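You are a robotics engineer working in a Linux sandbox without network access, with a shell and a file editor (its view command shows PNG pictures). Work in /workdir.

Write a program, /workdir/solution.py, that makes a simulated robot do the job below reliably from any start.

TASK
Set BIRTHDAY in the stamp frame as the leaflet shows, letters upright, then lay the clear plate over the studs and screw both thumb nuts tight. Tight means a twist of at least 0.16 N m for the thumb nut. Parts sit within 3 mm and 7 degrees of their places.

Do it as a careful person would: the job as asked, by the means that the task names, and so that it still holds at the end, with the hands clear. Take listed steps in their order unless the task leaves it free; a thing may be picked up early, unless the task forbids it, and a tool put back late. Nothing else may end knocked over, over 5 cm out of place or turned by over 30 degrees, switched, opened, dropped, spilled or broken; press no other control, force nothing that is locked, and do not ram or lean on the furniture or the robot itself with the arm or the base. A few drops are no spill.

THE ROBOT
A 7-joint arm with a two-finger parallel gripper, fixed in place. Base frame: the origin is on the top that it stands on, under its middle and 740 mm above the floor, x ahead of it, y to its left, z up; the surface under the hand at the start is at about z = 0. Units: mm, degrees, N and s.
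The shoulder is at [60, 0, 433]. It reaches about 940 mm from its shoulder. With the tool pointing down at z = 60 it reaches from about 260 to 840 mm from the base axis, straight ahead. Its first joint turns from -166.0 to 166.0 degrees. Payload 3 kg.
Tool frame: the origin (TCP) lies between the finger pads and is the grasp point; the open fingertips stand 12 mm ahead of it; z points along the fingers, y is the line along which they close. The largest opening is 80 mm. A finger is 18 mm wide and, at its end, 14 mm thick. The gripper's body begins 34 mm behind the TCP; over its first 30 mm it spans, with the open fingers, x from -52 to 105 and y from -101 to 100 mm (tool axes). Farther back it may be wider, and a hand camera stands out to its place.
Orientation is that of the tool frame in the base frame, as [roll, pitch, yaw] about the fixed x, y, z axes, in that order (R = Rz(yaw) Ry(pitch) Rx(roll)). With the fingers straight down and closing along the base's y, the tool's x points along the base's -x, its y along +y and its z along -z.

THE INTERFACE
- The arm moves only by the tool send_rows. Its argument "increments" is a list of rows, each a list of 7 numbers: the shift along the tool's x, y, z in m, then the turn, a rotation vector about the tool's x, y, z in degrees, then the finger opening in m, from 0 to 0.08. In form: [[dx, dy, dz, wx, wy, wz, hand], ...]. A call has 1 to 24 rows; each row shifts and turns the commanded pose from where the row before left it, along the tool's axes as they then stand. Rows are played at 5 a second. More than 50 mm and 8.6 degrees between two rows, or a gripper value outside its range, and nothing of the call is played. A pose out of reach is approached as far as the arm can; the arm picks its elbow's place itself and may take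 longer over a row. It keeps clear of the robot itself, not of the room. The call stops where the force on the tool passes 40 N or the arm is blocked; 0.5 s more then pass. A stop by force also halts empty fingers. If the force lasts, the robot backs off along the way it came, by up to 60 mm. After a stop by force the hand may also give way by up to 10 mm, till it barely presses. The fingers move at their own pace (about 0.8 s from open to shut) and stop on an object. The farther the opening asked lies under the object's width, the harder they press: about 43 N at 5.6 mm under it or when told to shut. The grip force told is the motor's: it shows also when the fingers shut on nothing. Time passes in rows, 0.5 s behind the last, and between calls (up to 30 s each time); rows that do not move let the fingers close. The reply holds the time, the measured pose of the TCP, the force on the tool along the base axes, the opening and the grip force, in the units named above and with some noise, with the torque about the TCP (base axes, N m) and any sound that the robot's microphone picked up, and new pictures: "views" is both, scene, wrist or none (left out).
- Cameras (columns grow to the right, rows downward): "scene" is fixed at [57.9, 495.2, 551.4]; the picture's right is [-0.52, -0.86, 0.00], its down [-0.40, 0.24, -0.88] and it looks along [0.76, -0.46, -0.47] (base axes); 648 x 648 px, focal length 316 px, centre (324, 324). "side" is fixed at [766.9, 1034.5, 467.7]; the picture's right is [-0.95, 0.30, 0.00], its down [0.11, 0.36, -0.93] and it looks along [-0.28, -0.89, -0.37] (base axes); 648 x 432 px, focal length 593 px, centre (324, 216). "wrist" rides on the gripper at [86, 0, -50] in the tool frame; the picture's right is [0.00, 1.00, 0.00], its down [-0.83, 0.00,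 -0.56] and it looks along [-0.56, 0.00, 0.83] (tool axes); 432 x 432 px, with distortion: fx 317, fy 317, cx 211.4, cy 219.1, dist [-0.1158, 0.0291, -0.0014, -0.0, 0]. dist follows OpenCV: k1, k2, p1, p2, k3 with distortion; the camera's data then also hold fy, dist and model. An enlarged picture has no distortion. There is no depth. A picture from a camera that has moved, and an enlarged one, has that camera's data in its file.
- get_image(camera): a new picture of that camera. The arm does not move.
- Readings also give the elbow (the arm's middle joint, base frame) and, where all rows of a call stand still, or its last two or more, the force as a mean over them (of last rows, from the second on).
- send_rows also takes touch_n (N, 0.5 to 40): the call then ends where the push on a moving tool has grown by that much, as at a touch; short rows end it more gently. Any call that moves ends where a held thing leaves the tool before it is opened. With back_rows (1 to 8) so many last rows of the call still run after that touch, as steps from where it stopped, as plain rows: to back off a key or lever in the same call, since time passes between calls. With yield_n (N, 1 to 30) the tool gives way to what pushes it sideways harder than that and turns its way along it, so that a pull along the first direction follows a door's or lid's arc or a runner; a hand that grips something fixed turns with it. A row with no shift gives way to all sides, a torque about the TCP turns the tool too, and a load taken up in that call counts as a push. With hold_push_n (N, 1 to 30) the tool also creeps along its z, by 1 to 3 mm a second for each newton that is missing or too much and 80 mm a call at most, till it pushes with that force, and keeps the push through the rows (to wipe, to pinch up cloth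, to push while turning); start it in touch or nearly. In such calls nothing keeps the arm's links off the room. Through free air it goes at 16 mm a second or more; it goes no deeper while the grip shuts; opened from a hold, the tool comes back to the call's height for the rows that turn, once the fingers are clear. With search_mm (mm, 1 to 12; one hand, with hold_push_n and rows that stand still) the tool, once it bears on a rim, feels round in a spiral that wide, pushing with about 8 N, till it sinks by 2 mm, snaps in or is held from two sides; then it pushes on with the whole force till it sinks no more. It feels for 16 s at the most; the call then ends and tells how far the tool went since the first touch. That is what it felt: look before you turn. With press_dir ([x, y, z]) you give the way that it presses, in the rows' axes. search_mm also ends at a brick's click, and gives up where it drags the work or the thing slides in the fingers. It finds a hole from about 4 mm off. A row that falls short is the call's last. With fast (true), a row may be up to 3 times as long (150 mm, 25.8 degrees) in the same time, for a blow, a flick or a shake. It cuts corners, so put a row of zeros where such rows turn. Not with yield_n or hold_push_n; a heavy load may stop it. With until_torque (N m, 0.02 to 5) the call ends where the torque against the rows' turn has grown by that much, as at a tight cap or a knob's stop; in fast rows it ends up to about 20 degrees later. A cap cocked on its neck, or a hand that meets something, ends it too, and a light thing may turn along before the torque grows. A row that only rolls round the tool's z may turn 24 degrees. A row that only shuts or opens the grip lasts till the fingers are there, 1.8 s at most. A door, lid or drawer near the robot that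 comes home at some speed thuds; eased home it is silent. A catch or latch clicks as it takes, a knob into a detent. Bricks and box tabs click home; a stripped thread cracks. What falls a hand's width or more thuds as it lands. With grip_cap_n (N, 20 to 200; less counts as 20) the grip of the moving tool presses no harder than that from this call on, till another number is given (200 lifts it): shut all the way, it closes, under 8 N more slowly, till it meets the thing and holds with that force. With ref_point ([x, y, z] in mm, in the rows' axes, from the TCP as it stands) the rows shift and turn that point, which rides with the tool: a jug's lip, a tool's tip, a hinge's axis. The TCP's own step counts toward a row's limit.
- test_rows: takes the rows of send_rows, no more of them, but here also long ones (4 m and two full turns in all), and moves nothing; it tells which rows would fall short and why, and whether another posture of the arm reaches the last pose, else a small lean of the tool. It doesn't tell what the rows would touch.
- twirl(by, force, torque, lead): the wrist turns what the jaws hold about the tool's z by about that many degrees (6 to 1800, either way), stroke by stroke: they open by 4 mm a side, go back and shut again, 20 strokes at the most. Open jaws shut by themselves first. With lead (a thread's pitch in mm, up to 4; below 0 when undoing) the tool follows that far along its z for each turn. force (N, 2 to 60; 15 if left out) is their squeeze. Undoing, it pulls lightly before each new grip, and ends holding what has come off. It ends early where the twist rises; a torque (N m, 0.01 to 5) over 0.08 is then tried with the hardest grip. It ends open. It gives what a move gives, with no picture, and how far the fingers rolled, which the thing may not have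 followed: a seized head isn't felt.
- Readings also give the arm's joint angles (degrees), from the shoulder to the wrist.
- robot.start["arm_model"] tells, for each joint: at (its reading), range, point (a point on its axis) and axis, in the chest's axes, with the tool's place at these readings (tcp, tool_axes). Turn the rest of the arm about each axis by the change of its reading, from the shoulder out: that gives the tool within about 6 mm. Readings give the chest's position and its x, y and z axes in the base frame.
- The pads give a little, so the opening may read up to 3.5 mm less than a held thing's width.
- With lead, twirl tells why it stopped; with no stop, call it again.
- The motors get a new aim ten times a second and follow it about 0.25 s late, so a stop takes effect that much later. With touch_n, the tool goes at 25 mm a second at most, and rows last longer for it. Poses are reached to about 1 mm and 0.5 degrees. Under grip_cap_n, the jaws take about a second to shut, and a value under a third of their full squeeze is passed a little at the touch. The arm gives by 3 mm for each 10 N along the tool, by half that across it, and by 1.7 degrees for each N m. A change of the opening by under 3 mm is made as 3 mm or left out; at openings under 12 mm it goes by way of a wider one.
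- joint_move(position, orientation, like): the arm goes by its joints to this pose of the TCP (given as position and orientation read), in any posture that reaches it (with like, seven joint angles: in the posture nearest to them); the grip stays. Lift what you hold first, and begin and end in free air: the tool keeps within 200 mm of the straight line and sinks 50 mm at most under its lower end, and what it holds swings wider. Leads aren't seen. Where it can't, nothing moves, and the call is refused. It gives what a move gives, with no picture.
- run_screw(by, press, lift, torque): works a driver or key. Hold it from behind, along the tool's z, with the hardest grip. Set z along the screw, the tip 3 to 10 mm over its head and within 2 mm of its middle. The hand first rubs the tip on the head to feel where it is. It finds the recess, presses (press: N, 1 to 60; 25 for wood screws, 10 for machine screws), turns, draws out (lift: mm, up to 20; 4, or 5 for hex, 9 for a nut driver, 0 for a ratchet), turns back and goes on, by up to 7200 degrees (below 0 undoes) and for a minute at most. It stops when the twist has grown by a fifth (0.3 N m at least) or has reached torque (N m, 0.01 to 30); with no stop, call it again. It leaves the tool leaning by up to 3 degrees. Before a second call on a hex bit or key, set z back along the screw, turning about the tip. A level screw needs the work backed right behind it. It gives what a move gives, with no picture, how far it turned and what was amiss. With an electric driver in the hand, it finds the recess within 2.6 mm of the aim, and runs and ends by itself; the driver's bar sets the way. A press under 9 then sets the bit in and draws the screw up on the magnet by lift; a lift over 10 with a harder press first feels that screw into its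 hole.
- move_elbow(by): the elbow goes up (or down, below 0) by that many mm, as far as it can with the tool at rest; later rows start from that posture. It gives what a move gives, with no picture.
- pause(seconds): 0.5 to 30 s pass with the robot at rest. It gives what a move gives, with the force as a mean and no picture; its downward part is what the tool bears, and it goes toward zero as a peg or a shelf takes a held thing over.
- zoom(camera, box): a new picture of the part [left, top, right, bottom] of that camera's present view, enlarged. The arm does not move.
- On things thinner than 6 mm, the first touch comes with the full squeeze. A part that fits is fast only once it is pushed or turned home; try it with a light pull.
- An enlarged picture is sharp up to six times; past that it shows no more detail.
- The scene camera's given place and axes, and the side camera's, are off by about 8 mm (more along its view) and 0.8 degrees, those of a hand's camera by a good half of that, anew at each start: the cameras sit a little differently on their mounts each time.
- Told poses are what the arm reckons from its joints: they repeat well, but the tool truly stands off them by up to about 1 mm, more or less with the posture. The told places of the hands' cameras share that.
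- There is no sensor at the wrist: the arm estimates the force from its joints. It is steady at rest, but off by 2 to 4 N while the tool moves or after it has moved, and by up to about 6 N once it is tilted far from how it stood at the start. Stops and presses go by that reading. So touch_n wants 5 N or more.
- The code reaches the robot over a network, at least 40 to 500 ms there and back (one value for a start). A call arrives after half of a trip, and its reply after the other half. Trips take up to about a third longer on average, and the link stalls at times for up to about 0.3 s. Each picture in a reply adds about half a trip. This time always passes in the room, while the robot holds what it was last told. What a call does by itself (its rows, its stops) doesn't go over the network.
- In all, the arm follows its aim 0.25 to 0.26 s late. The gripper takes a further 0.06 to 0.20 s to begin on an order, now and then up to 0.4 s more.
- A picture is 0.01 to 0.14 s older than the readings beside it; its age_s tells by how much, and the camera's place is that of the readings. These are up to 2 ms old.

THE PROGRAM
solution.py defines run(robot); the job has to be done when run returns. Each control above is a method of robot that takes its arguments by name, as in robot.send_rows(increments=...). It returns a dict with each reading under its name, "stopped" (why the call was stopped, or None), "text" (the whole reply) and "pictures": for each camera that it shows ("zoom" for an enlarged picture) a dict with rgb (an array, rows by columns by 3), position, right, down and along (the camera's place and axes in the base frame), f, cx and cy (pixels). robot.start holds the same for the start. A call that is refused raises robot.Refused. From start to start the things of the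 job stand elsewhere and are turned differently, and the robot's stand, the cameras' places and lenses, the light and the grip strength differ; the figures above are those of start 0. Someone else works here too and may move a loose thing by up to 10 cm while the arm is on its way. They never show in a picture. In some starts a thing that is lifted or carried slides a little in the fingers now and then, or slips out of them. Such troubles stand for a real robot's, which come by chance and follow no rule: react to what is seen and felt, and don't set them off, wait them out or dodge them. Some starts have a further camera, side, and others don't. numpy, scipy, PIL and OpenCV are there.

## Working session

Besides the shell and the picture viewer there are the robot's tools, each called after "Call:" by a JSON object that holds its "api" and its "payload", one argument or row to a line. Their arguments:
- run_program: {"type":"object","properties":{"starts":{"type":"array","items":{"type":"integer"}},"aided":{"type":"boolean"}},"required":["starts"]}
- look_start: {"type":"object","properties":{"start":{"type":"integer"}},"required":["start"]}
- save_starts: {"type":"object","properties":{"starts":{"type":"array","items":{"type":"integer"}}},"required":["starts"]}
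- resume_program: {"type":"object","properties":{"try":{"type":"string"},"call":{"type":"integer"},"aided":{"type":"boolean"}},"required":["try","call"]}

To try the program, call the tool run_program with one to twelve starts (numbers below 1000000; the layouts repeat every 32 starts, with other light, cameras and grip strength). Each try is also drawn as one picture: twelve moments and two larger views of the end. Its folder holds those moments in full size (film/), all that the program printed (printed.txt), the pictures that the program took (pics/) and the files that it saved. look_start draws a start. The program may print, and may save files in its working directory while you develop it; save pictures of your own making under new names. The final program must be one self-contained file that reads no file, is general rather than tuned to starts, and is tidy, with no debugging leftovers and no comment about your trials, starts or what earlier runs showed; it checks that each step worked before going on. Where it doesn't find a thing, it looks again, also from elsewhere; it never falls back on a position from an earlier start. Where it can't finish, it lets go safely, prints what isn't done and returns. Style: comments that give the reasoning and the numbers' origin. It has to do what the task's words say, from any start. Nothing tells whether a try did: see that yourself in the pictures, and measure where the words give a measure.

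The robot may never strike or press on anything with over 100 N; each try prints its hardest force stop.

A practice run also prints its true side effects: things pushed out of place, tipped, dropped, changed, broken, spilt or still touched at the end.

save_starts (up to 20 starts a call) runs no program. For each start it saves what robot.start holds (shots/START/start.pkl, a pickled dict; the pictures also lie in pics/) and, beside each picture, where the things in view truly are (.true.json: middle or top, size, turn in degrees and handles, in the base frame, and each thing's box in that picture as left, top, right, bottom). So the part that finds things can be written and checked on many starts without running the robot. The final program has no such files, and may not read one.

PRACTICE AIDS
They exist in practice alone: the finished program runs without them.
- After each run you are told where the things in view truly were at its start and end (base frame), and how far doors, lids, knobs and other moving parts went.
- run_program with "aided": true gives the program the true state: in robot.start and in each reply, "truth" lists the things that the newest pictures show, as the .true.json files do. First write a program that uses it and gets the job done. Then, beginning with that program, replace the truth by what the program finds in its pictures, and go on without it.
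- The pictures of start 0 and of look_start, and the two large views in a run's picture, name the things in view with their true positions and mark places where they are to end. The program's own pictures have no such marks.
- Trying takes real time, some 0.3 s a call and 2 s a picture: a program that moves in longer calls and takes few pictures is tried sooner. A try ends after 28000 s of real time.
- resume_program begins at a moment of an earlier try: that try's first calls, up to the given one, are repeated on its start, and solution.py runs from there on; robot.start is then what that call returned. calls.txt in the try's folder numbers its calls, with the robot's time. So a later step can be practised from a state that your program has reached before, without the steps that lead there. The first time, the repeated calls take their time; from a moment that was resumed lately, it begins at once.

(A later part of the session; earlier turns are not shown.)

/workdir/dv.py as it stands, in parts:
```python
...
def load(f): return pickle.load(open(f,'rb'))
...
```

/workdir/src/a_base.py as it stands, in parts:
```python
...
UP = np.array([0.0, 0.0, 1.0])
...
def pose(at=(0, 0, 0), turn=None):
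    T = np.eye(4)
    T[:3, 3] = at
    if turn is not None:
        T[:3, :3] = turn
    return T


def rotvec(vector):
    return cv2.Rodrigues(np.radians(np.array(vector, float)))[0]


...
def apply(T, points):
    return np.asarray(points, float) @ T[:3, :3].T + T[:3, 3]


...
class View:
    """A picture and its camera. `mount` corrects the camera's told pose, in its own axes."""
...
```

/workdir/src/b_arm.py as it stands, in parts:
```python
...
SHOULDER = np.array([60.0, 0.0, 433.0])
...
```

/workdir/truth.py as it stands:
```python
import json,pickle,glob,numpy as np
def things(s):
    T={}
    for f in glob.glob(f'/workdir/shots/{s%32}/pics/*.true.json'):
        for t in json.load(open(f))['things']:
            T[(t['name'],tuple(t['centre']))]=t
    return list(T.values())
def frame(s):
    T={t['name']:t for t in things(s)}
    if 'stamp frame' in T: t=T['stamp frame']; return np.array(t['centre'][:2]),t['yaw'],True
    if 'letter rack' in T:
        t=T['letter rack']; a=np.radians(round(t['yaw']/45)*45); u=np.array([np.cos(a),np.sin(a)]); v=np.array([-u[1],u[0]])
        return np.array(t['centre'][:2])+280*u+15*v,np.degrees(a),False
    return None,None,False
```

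```bash
cd /workdir && ls && wc -l src/*.py && cat src/x_p2.py && cat src/g_start.py
```

```text
__pycache__
build.sh
chk.py
dv.py
final.py
final_040.py
fit1.py
fit2.py
he0.npy
lg.sh
lib.py
mkres.sh
mont.py
pics
resume.txt
runs
shots
solution.py
src
src_bak_0100
src_bak_034
src_bak_036
src_bak_038
src_bak_039
src_bak_2300
start0
tab.py
tab.txt
tidy.py
tr.py
truth.py
   273 src/a_base.py
   344 src/b_arm.py
   172 src/c_frame.py
   298 src/d_parts.py
    55 src/dev.py
   194 src/e_room.py
   310 src/f_kinds.py
    79 src/g_start.py
   329 src/h_bench.py
   188 src/i_plan.py
   208 src/j_handle.py
   291 src/k_steps.py
    56 src/l_turn.py
    82 src/m_run.py
     3 src/x_all.py
    52 src/x_drop.py
     9 src/x_p1.py
    15 src/x_p2.py
    10 src/x_s2.py
     5 src/x_s3.py
    29 src/x_stress.py
    34 src/x_survey.py
    16 src/x_t.py
  3052 total

def _go(robot):
    model=robot.start['arm_model']; arm=Arm(robot)
    arm.climb(HIGH)
    def jm(T,q):
        t=_time.time()
        try: arm.note(robot.joint_move(position=T[:3,3].tolist(),orientation=Rotation.from_matrix(T[:3,:3]).as_euler('xyz',degrees=True).tolist(),like=[float(v) for v in q])); arm.aim=arm.T; return True
        except robot.Refused as e: dbg('REFUSED',e,T[:3,3],np.round(q),int(_time.time()-t))
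    for r in (400,450,500,550,600,650):
        arm.straight(pose(within(arm.T[:3,3],r,r),arm.T[:3,:3])); dbg('elbow',arm.reply['elbow'])
        P=plain_pose(arm.T)
        if jm(P,nominal_joints(P)): break
        arm.note(robot.move_elbow(by=80)); dbg('elbow',arm.reply['elbow'])
        if jm(P,nominal_joints(P)): break
def run(robot): _dev(robot,_go)


# ---------------------------------------------------------------- getting to know the place
def take_off(arm):
    """Lifts the hand over everything. The elbow may start far aside, where it would soon meet the
    robot's body."""
    arm.climb(HIGH)
    if abs(arm.reply['joint angles'][2]) > 25:
        arm.untwist(plain_pose(arm.T), HIGH)


def frame_sightings(arm):
    """Likely places of the frame, each with the camera and picture that show it."""
    found = [(score, name, view, T) for name, picture in arm.robot.start['pictures'].items()
             for view in [View(picture)] for score, T in frame_candidates(view)]
    for _, name, view, T in sorted(found, key=lambda f: -f[0])[:5]:
        yield name, view, T
    # The hand starts near the job. It looks all round from there, then from nearer the base.
    start = within(arm.T[:3, 3], 380, 520)
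    for spot in (start, within(start, 380, 380)):
        spot[2] = HIGH
        take_off(arm)
        for roll in (0, 55, 105, -55, -110, -160):
            arm.swing(pose(spot, hand(azimuth(spot) - roll)))
            view = arm.picture()
            for _, T in frame_candidates(view)[:2]:
                yield 'wrist', view, T
            # The arm may have been in the fixed camera's way.
            if roll in (105, -160):
                view = View(arm.robot.get_image(camera='scene')['pictures']['scene'])
                for _, T in frame_candidates(view)[:2]:
                    yield 'scene', view, T


def calibrate(arm, frame):
    """Measures the hand camera's mounting on the frame's sockets, and returns the frame's pose or None.

    The told mounting is off by some 5 mm and half a degree; a peg has 0.5 mm of play."""
    views = []
    for roll, distance, slant in ((0, 240, 35), (85, 200, 25), (0, 140, 30), (-90, 150, 30),
                                  (-170, 200, 20), (-90, 260, 35)):
        if not arm.swing(vantage(frame[:3, 3], roll, distance, slant), 2):
            continue
        view = arm.zoom(apply(frame, [(-70, 0, 0), (70, 0, 0)]), 22)
        match = view and match_sockets(view, frame, 14, 3)
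        if match is not None:
            views.append((view, match))
    if len(views) < 4:
        return None
    frame, mount, miss = fit_mount(views, frame)
    if miss > 0.5 or norm(mount[:3, 3]) > 25 or norm(turn_between(np.eye(4), mount)) > 3:
        return None
    arm.mount = mount
    dbg('FRAME', frame[:3, 3], yaw_of(frame), 'mount', arm.mount[:3, 3], turn_between(np.eye(4), arm.mount), 'miss', miss, len(views))
    for view, _ in views:
        view.T = view.told @ arm.mount
    return numbers_in_front([view for view, _ in views], frame)


def find_frame(arm):
    """The frame's pose. Each sighting is checked in an enlargement, and then from close by."""
    for name, view, guess in frame_sightings(arm):
        box = view.box_round(apply(guess, [(-110, 0, 0), (110, 0, 0)]), 35)
        if box is None or name == 'wrist' and norm(view.told[:3, 3] - (arm.T @ arm.camera)[:3, 3]) > 5:
            continue
        T = match_sockets(View(arm.robot.zoom(camera=name, box=box)['pictures']['zoom']), guess, 40, 6)
        dbg('sighting', name, guess[:3, 3], T if T is None else T[:3, 3])
        if T is None:
            continue
        take_off(arm)
        over = vantage(T[:3, 3], 0, 300, 22)
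        arm.swing(reachable(at_height(over, HIGH)), 0)
        arm.swing(over)
        view = arm.zoom(apply(T, [(-110, 0, 0), (110, 0, 0)]), 50)
        T = view and match_sockets(view, T, 60, 9)
        T = None if T is None else calibrate(arm, at_height(T, FRAME_TOP))
        if T is not None:
            return T
    raise Trouble('the stamp frame is not to be seen')
```

```bash
cd /workdir && cat src/b_arm.py
```

```text
# ---------------------------------------------------------------- the arm
SHOULDER = np.array([60.0, 0.0, 433.0])
ARM_SPAN = (232.0, 712.0)   # shoulder to wrist: 223 folded and 719 stretched, less a reserve
UPPER_ARM, FOREARM = 326.6, 392.8
WRIST_BACK, WRIST_ASIDE = 207.0, 88.0   # the wrist's place from the TCP, by the arm model
ROLL_RANGE = (-200.0, 110.0)            # the last joint's range, less 9 degrees a side
CAMERA = np.array([86.0, 0.0, -50.0])   # in the tool's axes
DOWN = np.diag([-1.0, 1.0, -1.0])       # fingers down, camera towards the base's -x
HIGH = 380.0    # the fingers then pass over all that stands on the table; the leaflet is 265 high
OUT_OF_REACH = 'a pose was out of reach'


def azimuth(point):
    return np.degrees(np.arctan2(point[1] - SHOULDER[1], point[0] - SHOULDER[0]))


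def radius(point):
    return norm(point[:2] - SHOULDER[:2])


def polar(r, angle, z):
    return np.array([*(SHOULDER[:2] + r * rot('z', angle)[:2, 0]), z])


def within(point, near, far):
    """The point, moved towards or away from the first joint's axis into that ring."""
    return polar(np.clip(radius(point), near, far), azimuth(point), point[2])


def hand(yaw, pitch=0.0):
    """The tool's axes: the camera looks towards `yaw`; `pitch` swings the fingers to its side."""
    return rot('z', yaw) @ DOWN @ rot('y', pitch)


def lean_and_roll(T):
    """Splits the tool's axes into a lean from the vertical and about the last joint's angle."""
    axis = np.cross(-UP, T[:3, 2])
    lean = unit(axis) * np.degrees(np.arctan2(norm(axis), -T[2, 2]))
    yaw = yaw_of(rotvec(-lean) @ T[:3, :3] @ DOWN)
    # The gap in the joint's range lies round 135 degrees.
    return lean, wrap(azimuth(T[:3, 3]) - yaw, -225.0)


def wrist_of(T):
    """Where the wrist is when it stands aside towards the shoulder, as in a long reach."""
    axis = T[:3, 2]
    back = T[:3, 3] - WRIST_BACK * axis
    # Close to the base the offset still points at the first joint's axis, not up.
    aim = np.array([*SHOULDER[:2], back[2] + 0.25 * (SHOULDER[2] - back[2])]) - back
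    return back + WRIST_ASIDE * unit(aim - (aim @ axis) * axis)


def nominal_joints(T):
    """About the joint angles for this pose with the elbow at its top."""
    wrist = wrist_of(T)
    span = np.clip(norm(wrist - SHOULDER), 100, 719)

    def corner(a, b, opposite):
        return np.degrees(np.arccos((a * a + b * b - opposite * opposite) / (2 * a * b)))

    # The elbow stands 82.5 mm aside, so the links' lines are 14.6 and 12.1 degrees off their axes.
    shoulder = np.degrees(np.arctan2(radius(wrist), wrist[2] - SHOULDER[2])) - corner(UPPER_ARM, span, FOREARM) - 14.6
    elbow = 206.7 - corner(UPPER_ARM, FOREARM, span)
    outward = np.degrees(np.arctan2(T[:3, 2] @ rot('z', azimuth(wrist))[:, 0], -T[2, 2]))
    return [azimuth(wrist), shoulder, 0.0, elbow, 0.0, 180 - outward - shoulder - elbow, lean_and_roll(T)[1]]


def plain_pose(T):
    """A pose near that one in which all joints are far from their stops."""
    return pose(within(T[:3, 3], 420, 600), hand(azimuth(T[:3, 3])))


def linkage(model, angles):
    """How the tool is moved when the joints turn from the arm model's readings to these."""
    T = pose(SHOULDER * UP)     # the model's axes are the chest's
    for angle, at, point, axis in zip(angles, model['at'], np.array(model['point']), np.array(model['axis'])):
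        T = T @ pose(point, rotvec(axis * (angle - at))) @ pose(-point)
    return T @ pose(-SHOULDER * UP)


def reserve(T):
    """How many mm the arm is from being fully stretched or folded, or from its own column. A degree
    to the stop of the wrist's bend (-33 degrees, less a reserve) counts as 3 mm."""
    span = norm(wrist_of(T) - SHOULDER)
    if span > 450:
        return ARM_SPAN[1] - span
    # The robot keeps the fingers 180 mm, the camera 160 and the hand's ends 105 from the column's axis.
    near = [radius(p) for p in apply(T, [(0, 0, 0), CAMERA, (0, -101, -35), (0, 101, -35)])] - np.array([180, 165, 110, 110])
    return min(span - ARM_SPAN[0], 3 * (nominal_joints(T)[5] + 28), *near)


def line(A, B, step, angle=6.0):
    """Poses on the straight way from A to B, at most `step` mm and `angle` degrees apart."""
    turn, way = turn_between(A, B), B[:3, 3] - A[:3, 3]
    n = int(max(1, np.ceil(norm(way) / step), np.ceil(norm(turn) / angle)))
    return [pose(A[:3, 3] + way * k / n, A[:3, :3] @ rotvec(turn * k / n)) for k in range(1, n + 1)]


def reachable(T, spare=0.0):
    """The pose, moved along the radius as little as it takes to bring it within reach."""
    for _ in range(40):
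        if reserve(T) >= spare:
            break
        at = T[:3, 3]
        T = pose(polar(radius(at) + (-6 if radius(at) > 500 else 6), azimuth(at), at[2]), T[:3, :3])
    return T


def sweep(A, B):
    """Poses from A to B: on the straight line, but round the base, within reach, and with the
    last joint kept off the gap in its range."""
    def coordinates(T):
        lean, roll = lean_and_roll(T)
        return np.array([*T[:3, 3], roll, *(rot('z', -azimuth(T[:3, 3])) @ lean)])

    a, b = coordinates(A), coordinates(B)
    length = norm((b - a)[:2])
    t = np.linspace(0, 1, 101)
    c = a + (b - a) * t[:, None]
    # The hand is 100 mm wide a side, and the stand reaches 80 mm beyond the first joint's axis.
    least = np.minimum(300, np.minimum(radius(a) + 0.6 * length * t, radius(b) + 0.6 * length * (1 - t)))
    angle = np.array([azimuth(p) for p in c])
    at = np.array([polar(max(radius(p), r), q, p[2]) for p, r, q in zip(c, least, angle)])
    if abs(angle[-1] - angle[0]) > 120:
        angle = np.linspace(angle[0], angle[-1], len(t))
        at = np.array([polar(radius(p), q, p[2]) for p, q in zip(at, angle)])
    # A row may hold 50 mm and 8.6 degrees.
    turn = abs(np.diff(angle - c[:, 3])) + norm(np.diff(c[:, 4:], axis=0), axis=1) \
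        + abs(np.diff(angle)) * np.radians(norm(c[1:, 4:], axis=1))
    cost = np.r_[0, np.cumsum(np.maximum(norm(np.diff(at, axis=0), axis=1) / 44, turn / 8) + 1e-6)]
    # Start and end are eased; the middle is then 1.2 times as fast as the mean.
    n = int(np.ceil(1.2 * cost[-1]))
    k = np.arange(1, n) / n
    table = np.column_stack([at, angle, c[:, 3:]])
    poses = []
    for done in cost[-1] * (k - 0.2 * np.sin(2 * np.pi * k) / (2 * np.pi)):
        row = [np.interp(done, cost, column) for column in table.T]
        poses.append(reachable(pose(row[:3], rotvec(rot('z', row[3]) @ row[5:]) @ hand(row[3] - row[4]))))
    return poses + [B]


def finger_corners(gap, side, grow=0.0):
    """One finger as two convex bodies in the tool's axes: its tip, and the shank that spreads."""
    y = gap / 2
    tip = corners((-9 - grow, y - grow, -7), (9 + grow, y + 14 + grow, 12 + grow))
    shank = np.vstack([corners((-9 - grow, y + 5 - grow, -5), (9 + grow, y + 14 + grow, -5)),
                       corners((-11 - grow, y + 8 - grow, -37), (11 + grow, y + 26 + grow, -22))])
    return [body * (1, side, 1) for body in (tip, shank)]


class Arm:
    """Sends rows, keeps track of the commanded pose, and takes the hand camera's pictures."""

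    def __init__(self, robot):
        self.robot = robot
        self.mount = np.eye(4)
        self.gain = np.ones(3)
        self.opening = 80.0
        self.note(robot.start)
        self.aim = self.T
        self.blank = View(robot.start['pictures']['wrist'])
        self.camera = pose(CAMERA, (inv(self.T) @ self.blank.told)[:3, :3])     # as told, in the tool's axes

    def note(self, reply):
        self.reply = reply
        self.T = pose(reply['position'], Rotation.from_euler('xyz', reply['orientation'], degrees=True).as_matrix())
        self.gap = reply['finger_gap']
        self.stop = reply['stopped']
        self.settled = False

    def rows(self, poses):
        """The rows to these poses, and the pose they end at. The robot rounds a row to 0.1 mm and
        0.01 degrees, so each row makes up for the rounding of those before it."""
        rows, last = [], self.aim
        for T in poses:
            shift, turn = np.round((inv(last) @ T)[:3, 3], 1), np.round(turn_between(last, T), 2)
            rows.append([float(v) for v in (*shift / 1000, *turn, self.opening / 1000)])
            last = moved(last, np.r_[shift, turn])
        return rows, last

    def play(self, poses, opening=None, **options):
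        """Goes through the poses. Returns False where the robot stopped on the way."""
        if opening is not None:
            self.opening = float(np.clip(opening, 0, 80))
        limits = np.array([49.0, 8.5]) * (3 if options.get('fast') else 1)
        poses = [T for A, B in zip([self.aim] + poses, poses) for T in line(A, B, *limits)]
        calls = int(np.ceil(len(poses) / 24))
        for part in np.array_split(np.arange(len(poses)), calls):
            rows, self.aim = self.rows([poses[i] for i in part])
            self.note(self.robot.send_rows(increments=rows, **options))
            if not self.stop and any(key.startswith('out of reach') for key in self.reply):
                self.stop = OUT_OF_REACH
            if self.stop:
                self.aim = self.T
                return False
        return True

    def straight(self, T, step=20.0, rest=0, **options):
        return self.play(line(self.aim, T, step) + [T] * rest, **options)

    def follow(self, poses, opening=None):
        """A long way through free air."""
        for part in np.array_split(np.arange(len(poses)), int(np.ceil(len(poses) / 24))):
            if not self.play([poses[i] for i in part], opening):
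                return False
            self.straighten()
        return True

    def go(self, T, way, height, opening=None):
        """Goes to the pose by the poses that way() gives from where the hand is. Where the arm's
        posture bars them or leaves no room to turn, it is changed `height` mm up."""
        arrived = self.follow(way(), opening)
        if self.twisted if arrived else self.stop == OUT_OF_REACH:
            dbg('UNTWIST', self.reply['joint angles'])
            self.untwist(T, height)
            arrived = self.follow(way(), opening)
        return arrived

    def swing(self, T, rest=1):
        return self.go(T, lambda: sweep(self.aim, T) + [T] * rest, HIGH)

    def rise(self, by, **options):
        return self.straight(shifted(self.aim, by * UP), 15, **options)

    def trim(self, T, tolerance=0.2):
        """Goes to the pose and takes out the millimetre or so that the joints' friction leaves."""
        if not self.straight(T, 10, 1):
            return False
        for _ in range(3):
            miss = T[:3, 3] - self.T[:3, 3]
            if norm(miss) < tolerance and norm(turn_between(T, self.T)) < 2 * tolerance:
                break
            if norm(miss) > 4:
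                self.stop = 'it stays %.0f mm off its aim' % norm(miss)
                self.aim = self.T
                return False
            aim = pose(self.aim[:3, 3] + 0.8 * miss, self.aim[:3, :3] @ rotvec(0.8 * turn_between(self.T, T)))
            if not self.play([aim, aim]):
                return False
        return True

    def feel_down(self, depth, touch=7.0, slow=()):
        """Goes down till the hand or its load touches. Between the two depths `slow` it creeps,
        since a stop takes effect 0.25 s late. Returns how far it went."""
        start, done, poses = self.T[2, 3], 0.0, []
        while done < depth:
            done = min(depth, done + (1.2 if slow and slow[0] - 3 < done < slow[1] else 4.0))
            poses.append(shifted(self.aim, -done * UP))
        self.play(poses, touch_n=touch)
        return start - self.T[2, 3]

    def straighten(self):
        """Turns of the hand drag the elbow sideways, till joints end at their stops."""
        if abs(self.reply['joint angles'][2]) > 38:
            self.note(self.robot.move_elbow(by=80))

    @property
    def twisted(self):
        """Where the wrist is about straight, rolls of the hand go into the forearm and stay there."""
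        angles = self.reply['joint angles']
        return abs(angles[2]) > 80 or abs(angles[4]) > (80 if tilt_of(self.T) < 10 else 125)

    def climb(self, height):
        """Takes the hand up to that height at least. Returns whether it got near it."""
        top = reachable(at_height(self.aim, max(self.aim[2, 3], height)))
        if not self.straight(top, 35) and self.stop == OUT_OF_REACH and self.T[2, 3] < height - 40:
            # Joints of the wrist are at their stops. They are eased off a little while the first
            # four lift the hand, which then leans.
            model, now = self.robot.start['arm_model'], np.array(self.reply['joint angles'])
            own = inv(linkage(model, now)) @ self.T
            low, high = np.transpose(model['range']) + [[5], [-5]]
            eased = np.clip(now, low + 5, high - 5)
            fit = least_squares(lambda q: np.r_[(linkage(model, np.r_[q, eased[4:]]) @ own - top)[:3, 3], 0.5 * (q - now[:4])],
                                eased[:4], bounds=(low[:4], high[:4]))
            dbg('HOIST', now, fit.x)
            self.play([linkage(model, q) @ own for q in np.linspace(now, np.r_[fit.x, eased[4:]], 17)[1:]])
        return self.T[2, 3] > height - 40

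    def untwist(self, T, height):
        """Changes to the plain posture `height` mm up, over the pose T if it can. On that way the hand
        may swing 200 mm aside and 50 mm down."""
        for P in (T, plain_pose(self.T), plain_pose(T)) if self.climb(height) else ():
            P = reachable(at_height(P, max(P[2, 3], height)))
            orientation = Rotation.from_matrix(P[:3, :3]).as_euler('xyz', degrees=True)
            try:
                self.note(self.robot.joint_move(position=P[:3, 3].tolist(), orientation=orientation.tolist(),
                                                like=[float(q) for q in nominal_joints(P)]))
            except self.robot.Refused:
                dbg('REFUSED', P[:3, 3])
                continue
            self.aim = self.T
            return

    def grip(self, opening, **options):
        return self.play([self.aim], opening, **options)

    def settle(self):
        if not self.settled:
            self.note(self.robot.pause(seconds=0.5))
            self.settled = True

    def seen(self, picture):
        """A picture's told place and the tool's differ by about 1 mm. The hand is steered by the
        tool's, so the camera's is reckoned from that."""
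        view = View(picture)
        view.told[:3, 3] = self.T[:3, 3] + view.told[:3, :3] @ self.camera[:3, :3].T @ self.camera[:3, 3]
        view.T = view.told @ self.mount
        view.gain = self.gain
        for side in (-1, 1):
            for body in finger_corners(self.gap, side, 0.7 if self.calibrated else 5.0):
                view.hidden |= view.outline(apply(self.T, body))
        return view

    @property
    def calibrated(self):
        return not np.array_equal(self.mount, np.eye(4))

    def picture(self):
        self.settle()
        return self.seen(self.robot.get_image(camera='wrist')['pictures']['wrist'])

    def zoom(self, points, margin):
        """An enlarged picture of these points and `margin` mm round them, or None."""
        self.settle()
        box = self.blank.box_round(points, margin, self.T @ self.camera @ self.mount)
        return box and self.seen(self.robot.zoom(camera='wrist', box=box)['pictures']['zoom'])


def looking_at(point, axes, distance, slant):
    """The tool pose from which the camera sees the point `slant` degrees off the fingers' way."""
    return pose(point - axes @ (CAMERA + distance * rot('y', -slant)[:, 2]), axes)


def vantage(point, roll, distance, slant, low=90.0):
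    """A pose to look at the point from, leaning only as far as the reach asks for."""
    angle = azimuth(point)
    for lean in (0, 10, 20, 30) if radius(point) > 500 else (0, -10, -20):
        T = looking_at(point, rotvec(rot('z', angle)[:, 1] * -lean) @ hand(angle - roll), distance, slant)
        T[2, 3] = max(T[2, 3], low)
        if reserve(T) >= 25:
            break
    return reachable(T, 25)
```

```bash
cd /workdir && ls runs | grep -E "start73" ; cat src/dev.py; cat runs/$(ls runs | grep start73 | tail -1)/log.txt | cut -c1-260 | head -60; ls runs/$(ls runs | grep start73 | tail -1)/ runs/$(ls runs | grep start73 | tail -1)/pics
```

```text
040_start73
041_start73
047_start73
048_start73
049_start73


# ---- development harness
import pickle as _pickle, time as _time, traceback as _tb
np.set_printoptions(precision=2, suppress=True, linewidth=170)
_log = None
def dbg(*a):
    print(*a, file=_log, flush=True)
def _short(r):
    keys=('clock','position','orientation','wrist_force','moment','finger_gap','finger_force','joint angles','elbow','chest position','chest axes','mean force')
    ex=[l[:150] for l in r['text'].split('\n') if l.split(':')[0] not in keys and not l.startswith(('joints allow','stopped in'))]
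    return f"t{r['clock']} p{r['position']} o{r['orientation']} F{r['wrist_force']} Mz{r['moment'][2]} g{r['finger_gap']}/{r['finger_force']} q{[int(q) for q in r['joint angles']]} {(r['stopped'] or '')[:110]} {ex or ''}"
class Spy:
    def __init__(s, robot): s._r=robot; s.start=robot.start; s.Refused=robot.Refused; s.n=0; s.truth={}; s.last=[]
    def __getattr__(s, name):
        def call(**k):
            r=getattr(s._r,name)(**k); s.n+=1
            if r.get('truth'):
                s.last=r['truth']
                open('truth.txt','a').write('%d %s\n'%(s.n,'; '.join(' '.join(str(v) for k,v in t.items() if k in('name','centre','yaw','tilt')) for t in s.last)))
            for t in r.get('truth',[]): s.truth[t['name']]=t
            if 'clock' in r: dbg('   .',s.n,name[:5],len(k.get('increments',[])),{a:b for a,b in k.items() if a!='increments'} or '',_short(r))
            elif name=='test_rows': dbg('   .',s.n,name,r['text'][:300])
            else: dbg('   .',s.n,name)
            return r
        return call
def _dev(robot, f):
    global _log
    _log=open('log.txt','w'); t=_time.time()
    try: f(Spy(robot))
    except Exception:
        dbg(_tb.format_exc()); print(_tb.format_exc()[-400:])
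    dbg('real time',int(_time.time()-t),'cpu',int(_time.process_time()))
def keep(name, obj):
    _pickle.dump(obj, open(name+'.pkl','wb'))
def plain(v):
    return dict(vars(v))
def _register():
    import sys,types
    m=types.ModuleType(Bench.__module__); m.__dict__.update(globals()); sys.modules[Bench.__module__]=m
def checkpoint(b,tag=''):
    _register()
    class P(_pickle.Pickler):
        def persistent_id(s,o): return 'robot' if isinstance(o,Spy) else None
    P(open('ck%d.pkl'%b.arm.robot.n,'wb')).dump(b); dbg('CHECKPOINT',b.arm.robot.n,tag)
def restore(robot,f):
    class U(_pickle.Unpickler):
        def persistent_load(s,p): return robot
        def find_class(s,m,n): return globals()[n] if n in globals() and m.split('.')[0] not in('numpy','scipy','collections') else super().find_class(m,n)
    b=U(open('/workdir/runs/'+f,'rb')).load(); robot.n=int(f.split('ck')[-1][:-4]); return b
def auto_restore(robot):
    r=robot._r.pause(seconds=0.5)
    c=[(l.split()[0],) for l in open('/workdir/resume.txt') if abs(float(l.split()[1])-r['clock'])<5]
    f=min(c,key=lambda f: norm(restore(robot,f[0]).arm.T[:3,3]-r['position']))[0]
    b=restore(robot,f); robot.n+=1; b.arm.note(r); dbg('RESTORED',f); return b
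   . 1 send_ 3  t1.2 p[-83.6, 325.1, 380.7] o[179.8, 0.0, -179.9] F[-1.0, 0.3, -1.0] Mz-0.09 g80.2/0.1 q[52, -56, 57, 153, 47, 72, 75]  
   . 2 send_ 3  t2.5 p[-101.5, 366.3, 381.0] o[-180.0, 0.1, -179.9] F[-1.0, -0.7, -0.8] Mz-0.04 g80.2/0.1 q[43, -52, 64, 145, 48, 72, 75]  
elbow [-156.2, -105.0, 653.9]
REFUSED it found no way there; nothing moved [-109.44  384.31  381.  ] [114. -18.   0. 146.   0.  52.   0.] 2
   . 3 move_ 0 {'by': 80} t3.5 p[-101.5, 366.2, 380.7] o[179.9, 0.0, -179.9] F[-1.2, -0.8, -0.9] Mz-0.05 g80.2/0.0 q[44, -52, 63, 145, 48, 71, 75]  ['out of reach, approached as far as the arm can: row 1']
elbow [-156.2, -105.0, 653.9]
REFUSED it found no way there; nothing moved [-109.44  384.31  381.  ] [114. -18.   0. 146.   0.  52.   0.] 1
   . 4 send_ 3  t5.4 p[-121.0, 411.8, 380.4] o[-180.0, 0.1, -179.9] F[0.0, -1.1, -0.9] Mz-0.04 g80.2/0.1 q[28, -63, 72, 135, 59, 82, 70]  
elbow [-215.1, -58.0, 599.1]
REFUSED it found no way there; nothing moved [-121.   411.8  380.4] [114. -13.   0. 141.   0.  52.   0.] 2
   . 5 move_ 0 {'by': 80} t6.5 p[-121.0, 411.5, 380.4] o[179.9, 0.0, -179.9] F[-0.2, -1.0, -1.0] Mz-0.03 g80.2/0.1 q[28, -63, 72, 136, 59, 81, 70]  ['out of reach, approached as far as the arm can: row 1']
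elbow [-215.2, -59.1, 598.8]
REFUSED it found no way there; nothing moved [-121.   411.8  380.4] [114. -13.   0. 141.   0.  52.   0.] 1
   . 6 send_ 3  t7.9 p[-140.8, 457.7, 379.9] o[-179.9, 0.1, -179.9] F[1.3, 0.5, -0.8] Mz-0.05 g80.2/0.1 q[18, -66, 76, 126, 63, 86, 70]  
elbow [-232.9, -11.9, 577.2]
REFUSED it found no way there; nothing moved [-140.8  457.7  379.9] [114.  -5.   0. 132.   0.  53.   0.] 2
   . 7 move_ 0 {'by': 80} t9.0 p[-140.6, 457.5, 380.0] o[-180.0, 0.0, -179.9] F[1.2, 0.5, -0.6] Mz-0.05 g80.2/0.0 q[18, -66, 76, 126, 63, 86, 69]  ['out of reach, approached as far as the arm can: row 1']
elbow [-233.0, -13.2, 577.2]
REFUSED it found no way there; nothing moved [-140.8  457.7  379.9] [114.  -5.   0. 132.   0.  53.   0.] 1
   . 8 send_ 3  t10.3 p[-160.1, 504.4, 379.8] o[-179.9, 0.1, -179.9] F[0.9, -2.8, -1.4] Mz-0.13 g80.2/0.1 q[10, -64, 81, 116, 63, 85, 72]  
elbow [-230.2, 29.9, 579.0]
REFUSED it found no way there; nothing moved [-160.1  504.4  379.8] [114.   4.   0. 122.   0.  54.   0.] 1
   . 9 move_ 0 {'by': 80} t11.5 p[-160.3, 504.0, 379.8] o[-180.0, 0.0, -179.9] F[0.7, -2.3, -1.5] Mz-0.23 g80.2/0.0 q[10, -62, 82, 117, 62, 83, 73]  ['out of reach, approached as far as the arm can: row 1']
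elbow [-225.0, 29.1, 589.0]
REFUSED it found no way there; nothing moved [-160.1  504.4  379.8] [114.   4.   0. 122.   0.  54.   0.] 1
   . 10 send_ 3  t13.0 p[-179.8, 550.5, 379.1] o[-179.9, 0.1, -179.9] F[0.8, -1.1, -0.2] Mz-0.16 g80.2/0.1 q[1, -63, 86, 106, 63, 85, 75]  
elbow [-224.1, 73.0, 577.8]
REFUSED it found no way there; nothing moved [-179.62  550.08  379.1 ] [114.  12.   0. 111.   0.  57.   0.] 1
   . 11 move_ 0 {'by': 80} t14.0 p[-180.0, 550.2, 379.2] o[-180.0, 0.0, -179.9] F[0.7, -1.3, -0.6] Mz-0.19 g80.2/0.0 q[2, -63, 86, 106, 63, 85, 75]  ['out of reach, approached as far as the arm can: row 1']
elbow [-224.1, 73.0, 577.8]
REFUSED it found no way there; nothing moved [-179.62  550.08  379.1 ] [114.  12.   0. 111.   0.  57.   0.] 1
   . 12 send_ 3  t16.0 p[-193.1, 580.9, 379.0] o[-180.0, 0.1, -179.9] F[0.4, -0.8, -1.7] Mz-0.15 g80.2/0.0 q[-6, -83, 76, 97, 81, 102, 74]  ["out of reach, approached as far as the arm can: row 3 (row 3: the arm would meet the robot's body; short by 17.0 mm an
elbow [-240.2, 116.0, 491.0]
REFUSED it found no way there; nothing moved [-179.66  550.06  379.  ] [114.  12.   0. 111.   0.  57.   0.] 2
   . 13 move_ 0 {'by': 80} t17.1 p[-193.2, 580.7, 379.0] o[-180.0, 0.0, -179.9] F[0.3, -0.9, -1.7] Mz-0.15 g80.2/0.1 q[-6, -83, 76, 97, 81, 102, 74]  ['out of reach, approached as far as the arm can: row 1']
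elbow [-240.2, 116.0, 491.0]
REFUSED it found no way there; nothing moved [-179.66  550.06  379.  ] [114.  12.   0. 111.   0.  57.   0.] 1
real time 37 cpu 0
runs/049_start73/:
calls.txt
film
film.png
log.txt
pics
printed.txt
solution.py
truth.txt

runs/049_start73/pics:
000_scene.json
000_scene.png
000_side.json
000_side.png
000_wrist.json
000_wrist.png
```

Call:
{"api": "look_start", "payload": {
  "start": 73
}}

```text
clock: 0.0
position: [-83.9, 325.4, 294.8]
orientation: [179.9, 0.0, -179.9]
wrist_force: [0.0, 0.0, 0.0]
moment: [0.0, 0.0, 0.0]
finger_gap: 80.2
finger_force: 0.1
joint angles: [48.6, -50.4, 71.4, 158.0, 57.4, 60.0, 72.7]
elbow: [-148.0, -117.9, 655.0]
chest position: [-0.0, 0.0, 432.9]
chest axes: [[1.0, 0.0004, 0.0], [-0.0004, 1.0, 0.0], [0.0, 0.0, 1.0]]
pictures: runs/050_start73/pics/000_scene.png, runs/050_start73/pics/000_wrist.png, runs/050_start73/pics/000_side.png
```

View /workdir/runs/050_start73/pics/000_side.png

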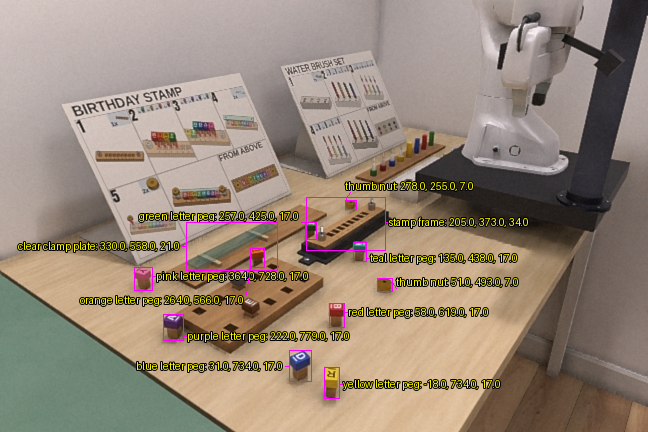

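View /workdir/runs/049_start73/film.png

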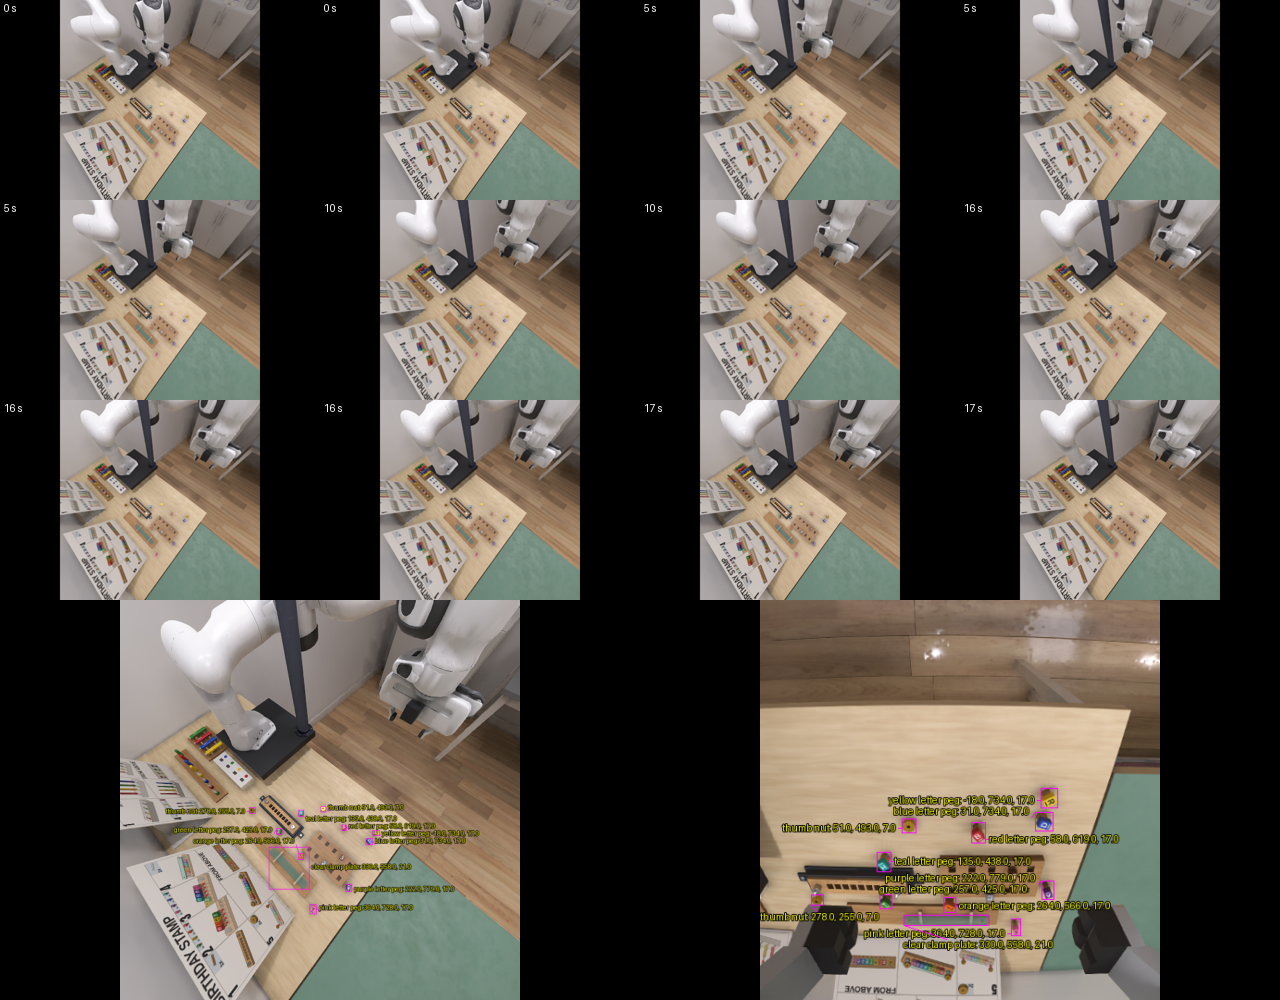

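```bash
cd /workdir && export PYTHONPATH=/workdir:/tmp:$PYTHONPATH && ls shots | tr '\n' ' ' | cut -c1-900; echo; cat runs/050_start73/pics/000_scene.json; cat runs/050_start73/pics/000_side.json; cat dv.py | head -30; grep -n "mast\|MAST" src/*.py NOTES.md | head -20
```

```text
0 1 10 1001 1004 1007 1012 1013 1024 1033 1036 1039 1044 1045 1065 1068 1071 1076 1097 11 1103 1108 1129 12 13 14 15 16 17 18 19 2 20 21 22 23 24 25 26 27 28 29 3 30 31 4 5 6 7 8 9 992 

{"position": [217.3, 647.5, 706.4], "right": [-0.6827, 0.7307, 0.0], "down": [0.6845, 0.6396, -0.3499], "along": [-0.2556, -0.2389, -0.9368], "f": 261.3, "cx": 324.0, "cy": 324.0, "age_s": 0.04}{"position": [-292.9, 1118.2, 451.7], "right": [-0.7983, -0.6023, 0.0], "down": [-0.247, 0.3273, -0.9121], "along": [0.5494, -0.7281, -0.41], "f": 507.0, "cx": 324.0, "cy": 216.0, "age_s": 0.034}# offline loader: builds the library parts as a module
import glob,pickle,numpy as np,cv2
_src=''.join(open(f).read() for f in sorted(glob.glob('/workdir/src/[a-m]_*.py')))
exec(compile(_src,'libsrc','exec'))
open('/tmp/libsrc.py','w').write(_src)
import truth
np.set_printoptions(precision=2,suppress=True,linewidth=170)
def dbg(*a): print(*a)
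def keep(*a): pass
def unplain(d):
    v=View.__new__(View); v.__dict__.update(d); return v
def load(f): return pickle.load(open(f,'rb'))
def save(f,img):
    if img.ndim==2: img=np.dstack([img]*3)
    cv2.imwrite(f,np.clip(img,0,255).astype(np.uint8)[...,::-1])
import json
def picfile(f):
    d=json.load(open(f[:-4]+'.json')); d['rgb']=cv2.imread(f)[...,::-1].copy(); return d
def surveys():
    out={}
    for f in sorted(glob.glob('/workdir/runs/01[1-9]_start*/survey.pkl')): out[int(f.split('start')[1].split('/')[0])]=f[:-10]
    return out
def unplain(d,gain=None):
    v=View.__new__(View); v.gain=np.ones(3); v.__dict__.update(d)
    if gain is not None: v.gain=gain
    return v
def gain_of(S,frame):
    px=[]
    for w,_,_ in S:
        im,sh=unplain(w).flatten(frame@pose((-80,-140,-28.5)),(200,70),4); p=im[sh]; px.append(p[p.max(1)<250])
src/e_room.py:51:        # The robot's stand; a mast rises from one of its rear corners.
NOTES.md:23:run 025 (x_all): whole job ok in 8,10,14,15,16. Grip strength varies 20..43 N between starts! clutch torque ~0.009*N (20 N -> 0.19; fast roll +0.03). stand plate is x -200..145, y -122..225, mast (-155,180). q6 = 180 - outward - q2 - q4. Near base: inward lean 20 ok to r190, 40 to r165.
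```

Call:
{"api": "save_starts", "payload": {
  "starts": [73]
}}

```text
shots/73: start.pkl, pics/000_scene.true.json, pics/000_wrist.true.json, pics/000_side.true.json
```

View /workdir/runs/049_start73/pics/000_scene.png

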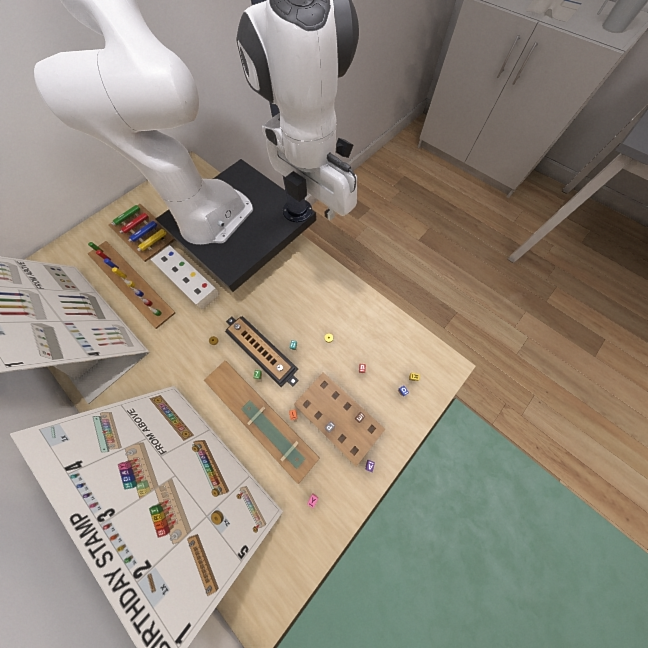

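```bash
cd /workdir && export PYTHONPATH=/workdir:/tmp:$PYTHONPATH && cat > /tmp/j73.py <<'E'
from dv import *
s=load('shots/73/start.pkl'); m=s['arm_model']
print(m)
def pts(q):
    T=pose(SHOULDER*UP); out=[]
    for angle,at,point,axis in zip(q,m['at'],np.array(m['point']),np.array(m['axis'])):
        out.append(apply(T,[point])[0])
        T=T@pose(point,rotvec(axis*(angle-at)))@pose(-point)
    return np.array(out)
for q in (s['joint angles'],[52,-56,57,153,47,72,75],[10,-64,81,116,63,85,72]):
    print(pts(q))
# mast foot and upper
for name,px in (('scene',(298,208)),('side',(582,200)),('side',(620,20))):
    v=View(s['pictures'][name]); print(name,[k for k in dir(v) if not k.startswith('_')])
E
python /tmp/j73.py; sed -n 30,120p src/a_base.py
```

```text
{'at': [48.63, -50.38, 71.37, 158.02, 57.4, 59.97, 72.71], 'range': [[-164.0, 164.0], [-99.0, 99.0], [-164.0, 164.0], [6.0, 174.0], [-164.0, 164.0], [-33.0, 179.0], [-209.0, 119.0]], 'point': [[60.0, 0.0, 0.0], [60.0, 0.0, 0.0], [-100.9, -182.7, 201.6], [-148.4, -118.4, 221.9], [-109.8, 241.2, 68.7], [-109.8, 241.2, 68.7], [-83.7, 325.4, -38.2]], 'axis': [[0.0, 0.0, 1.0], [-0.7504, 0.661, 0.0], [-0.5091, -0.578, 0.6377], [-0.6392, -0.2423, -0.7299], [0.2564, 0.8276, -0.4993], [-0.9552, 0.296, 0.0001], [0.0003, 0.0013, -1.0]], 'slides': [False, False, False, False, False, False, False], 'tcp': [-83.7, 325.5, -138.2], 'tool_axes': [[-1.0, -0.0012, -0.0003], [-0.0012, 1.0, 0.0013], [0.0003, 0.0013, -1.0]]}
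[[  60.      0.    433.  ]
 [  60.      0.    433.  ]
 [-101.04 -182.67  634.52]
 [-148.54 -118.36  654.79]
 [-109.9   241.28  501.69]
 [-109.9   241.28  501.69]
 [ -83.77  325.45  394.77]]
[[  60.      0.    433.  ]
 [  60.      0.    433.  ]
 [-101.32 -206.48  609.79]
 [-140.31 -144.07  647.04]
 [-102.11  242.45  588.56]
 [-102.11  242.45  588.56]
 [ -80.    329.44  483.  ]]
[[  60.      0.    433.  ]
 [  60.      0.    433.  ]
 [-219.76  -49.33  571.6 ]
 [-228.28   31.88  583.22]
 [-184.56  422.02  595.55]
 [-184.56  422.02  595.55]
 [-158.17  508.36  490.45]]
scene ['T', 'box_round', 'centre', 'colours', 'eye', 'f', 'flatten', 'gain', 'hidden', 'k1', 'k2', 'on_level', 'outline', 'project', 'rays', 'rgb', 'scale', 'shows', 'size', 'told']
side ['T', 'box_round', 'centre', 'colours', 'eye', 'f', 'flatten', 'gain', 'hidden', 'k1', 'k2', 'on_level', 'outline', 'project', 'rays', 'rgb', 'scale', 'shows', 'size', 'told']
side ['T', 'box_round', 'centre', 'colours', 'eye', 'f', 'flatten', 'gain', 'hidden', 'k1', 'k2', 'on_level', 'outline', 'project', 'rays', 'rgb', 'scale', 'shows', 'size', 'told']
# Sets of motions that a fit may change: shifts along x, y, z are 0 to 2, turns about them 3 to 5.
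ALL, LEVEL, UPRIGHT = [0, 1, 2, 3, 4, 5], [0, 1, 5], [0, 1, 2, 5]


class Trouble(Exception):
    """A step didn't work; the message tells what was seen or felt."""


class Lost(Trouble):
    """A search of the whole work area didn't find a part."""


# ---------------------------------------------------------------- poses
def pose(at=(0, 0, 0), turn=None):
    T = np.eye(4)
    T[:3, 3] = at
    if turn is not None:
        T[:3, :3] = turn
    return T


def rotvec(vector):
    return cv2.Rodrigues(np.radians(np.array(vector, float)))[0]


def rot(axis, angle):
    return rotvec(np.eye(3)['xyz'.index(axis)] * angle)


def turn_between(A, B):
    """The rotation vector from A to B, in A's axes."""
    return Rotation.from_matrix(A[:3, :3].T @ B[:3, :3]).as_rotvec(degrees=True)


def flat(x, y, z, yaw):
    return pose((x, y, z), rot('z', yaw))


def yaw_of(T):
    return np.degrees(np.arctan2(T[1, 0], T[0, 0]))


def shifted(T, by):
    return pose(T[:3, 3] + by, T[:3, :3])


def at_height(T, z):
    return pose((*T[:2, 3], z), T[:3, :3])


def tilt_of(T):
    """The angle between a pose's z and the vertical, up or down."""
    return np.degrees(np.arccos(min(abs(T[2, 2]), 1.0)))


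def apply(T, points):
    return np.asarray(points, float) @ T[:3, :3].T + T[:3, 3]


inv = np.linalg.inv
norm = np.linalg.norm


def unit(v):
    return v / np.maximum(norm(v, axis=-1, keepdims=True), 1e-9)


def wrap(angle, low=-180.0):
    return (angle - low) % 360.0 + low


def corners(low, high):
    return np.array(list(itertools.product(*zip(low, high))), float)


# ---------------------------------------------------------------- pictures
class View:
    """A picture and its camera. `mount` corrects the camera's told pose, in its own axes."""

    def __init__(self, picture, mount=None):
        self.rgb = np.ascontiguousarray(picture['rgb'])
        axes = np.column_stack([picture[k] for k in ('right', 'down', 'along')])
        self.told = pose(picture['position'], Rotation.from_matrix(axes).as_matrix())
        self.T = self.told if mount is None else self.told @ mount
        self.f = picture['f']
        # The told centre counts from a pixel's corner; arrays count from its middle.
        self.centre = np.array([picture['cx'], picture['cy']]) - 0.5
        self.k1, self.k2 = picture.get('dist', (0, 0))[:2]
        self.size = np.array(self.rgb.shape[1::-1])
        self.hidden = np.zeros(self.rgb.shape[:2], np.uint8)   # where the fingers are
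        self.gain = np.ones(3)                                 # takes out the colour cast
```

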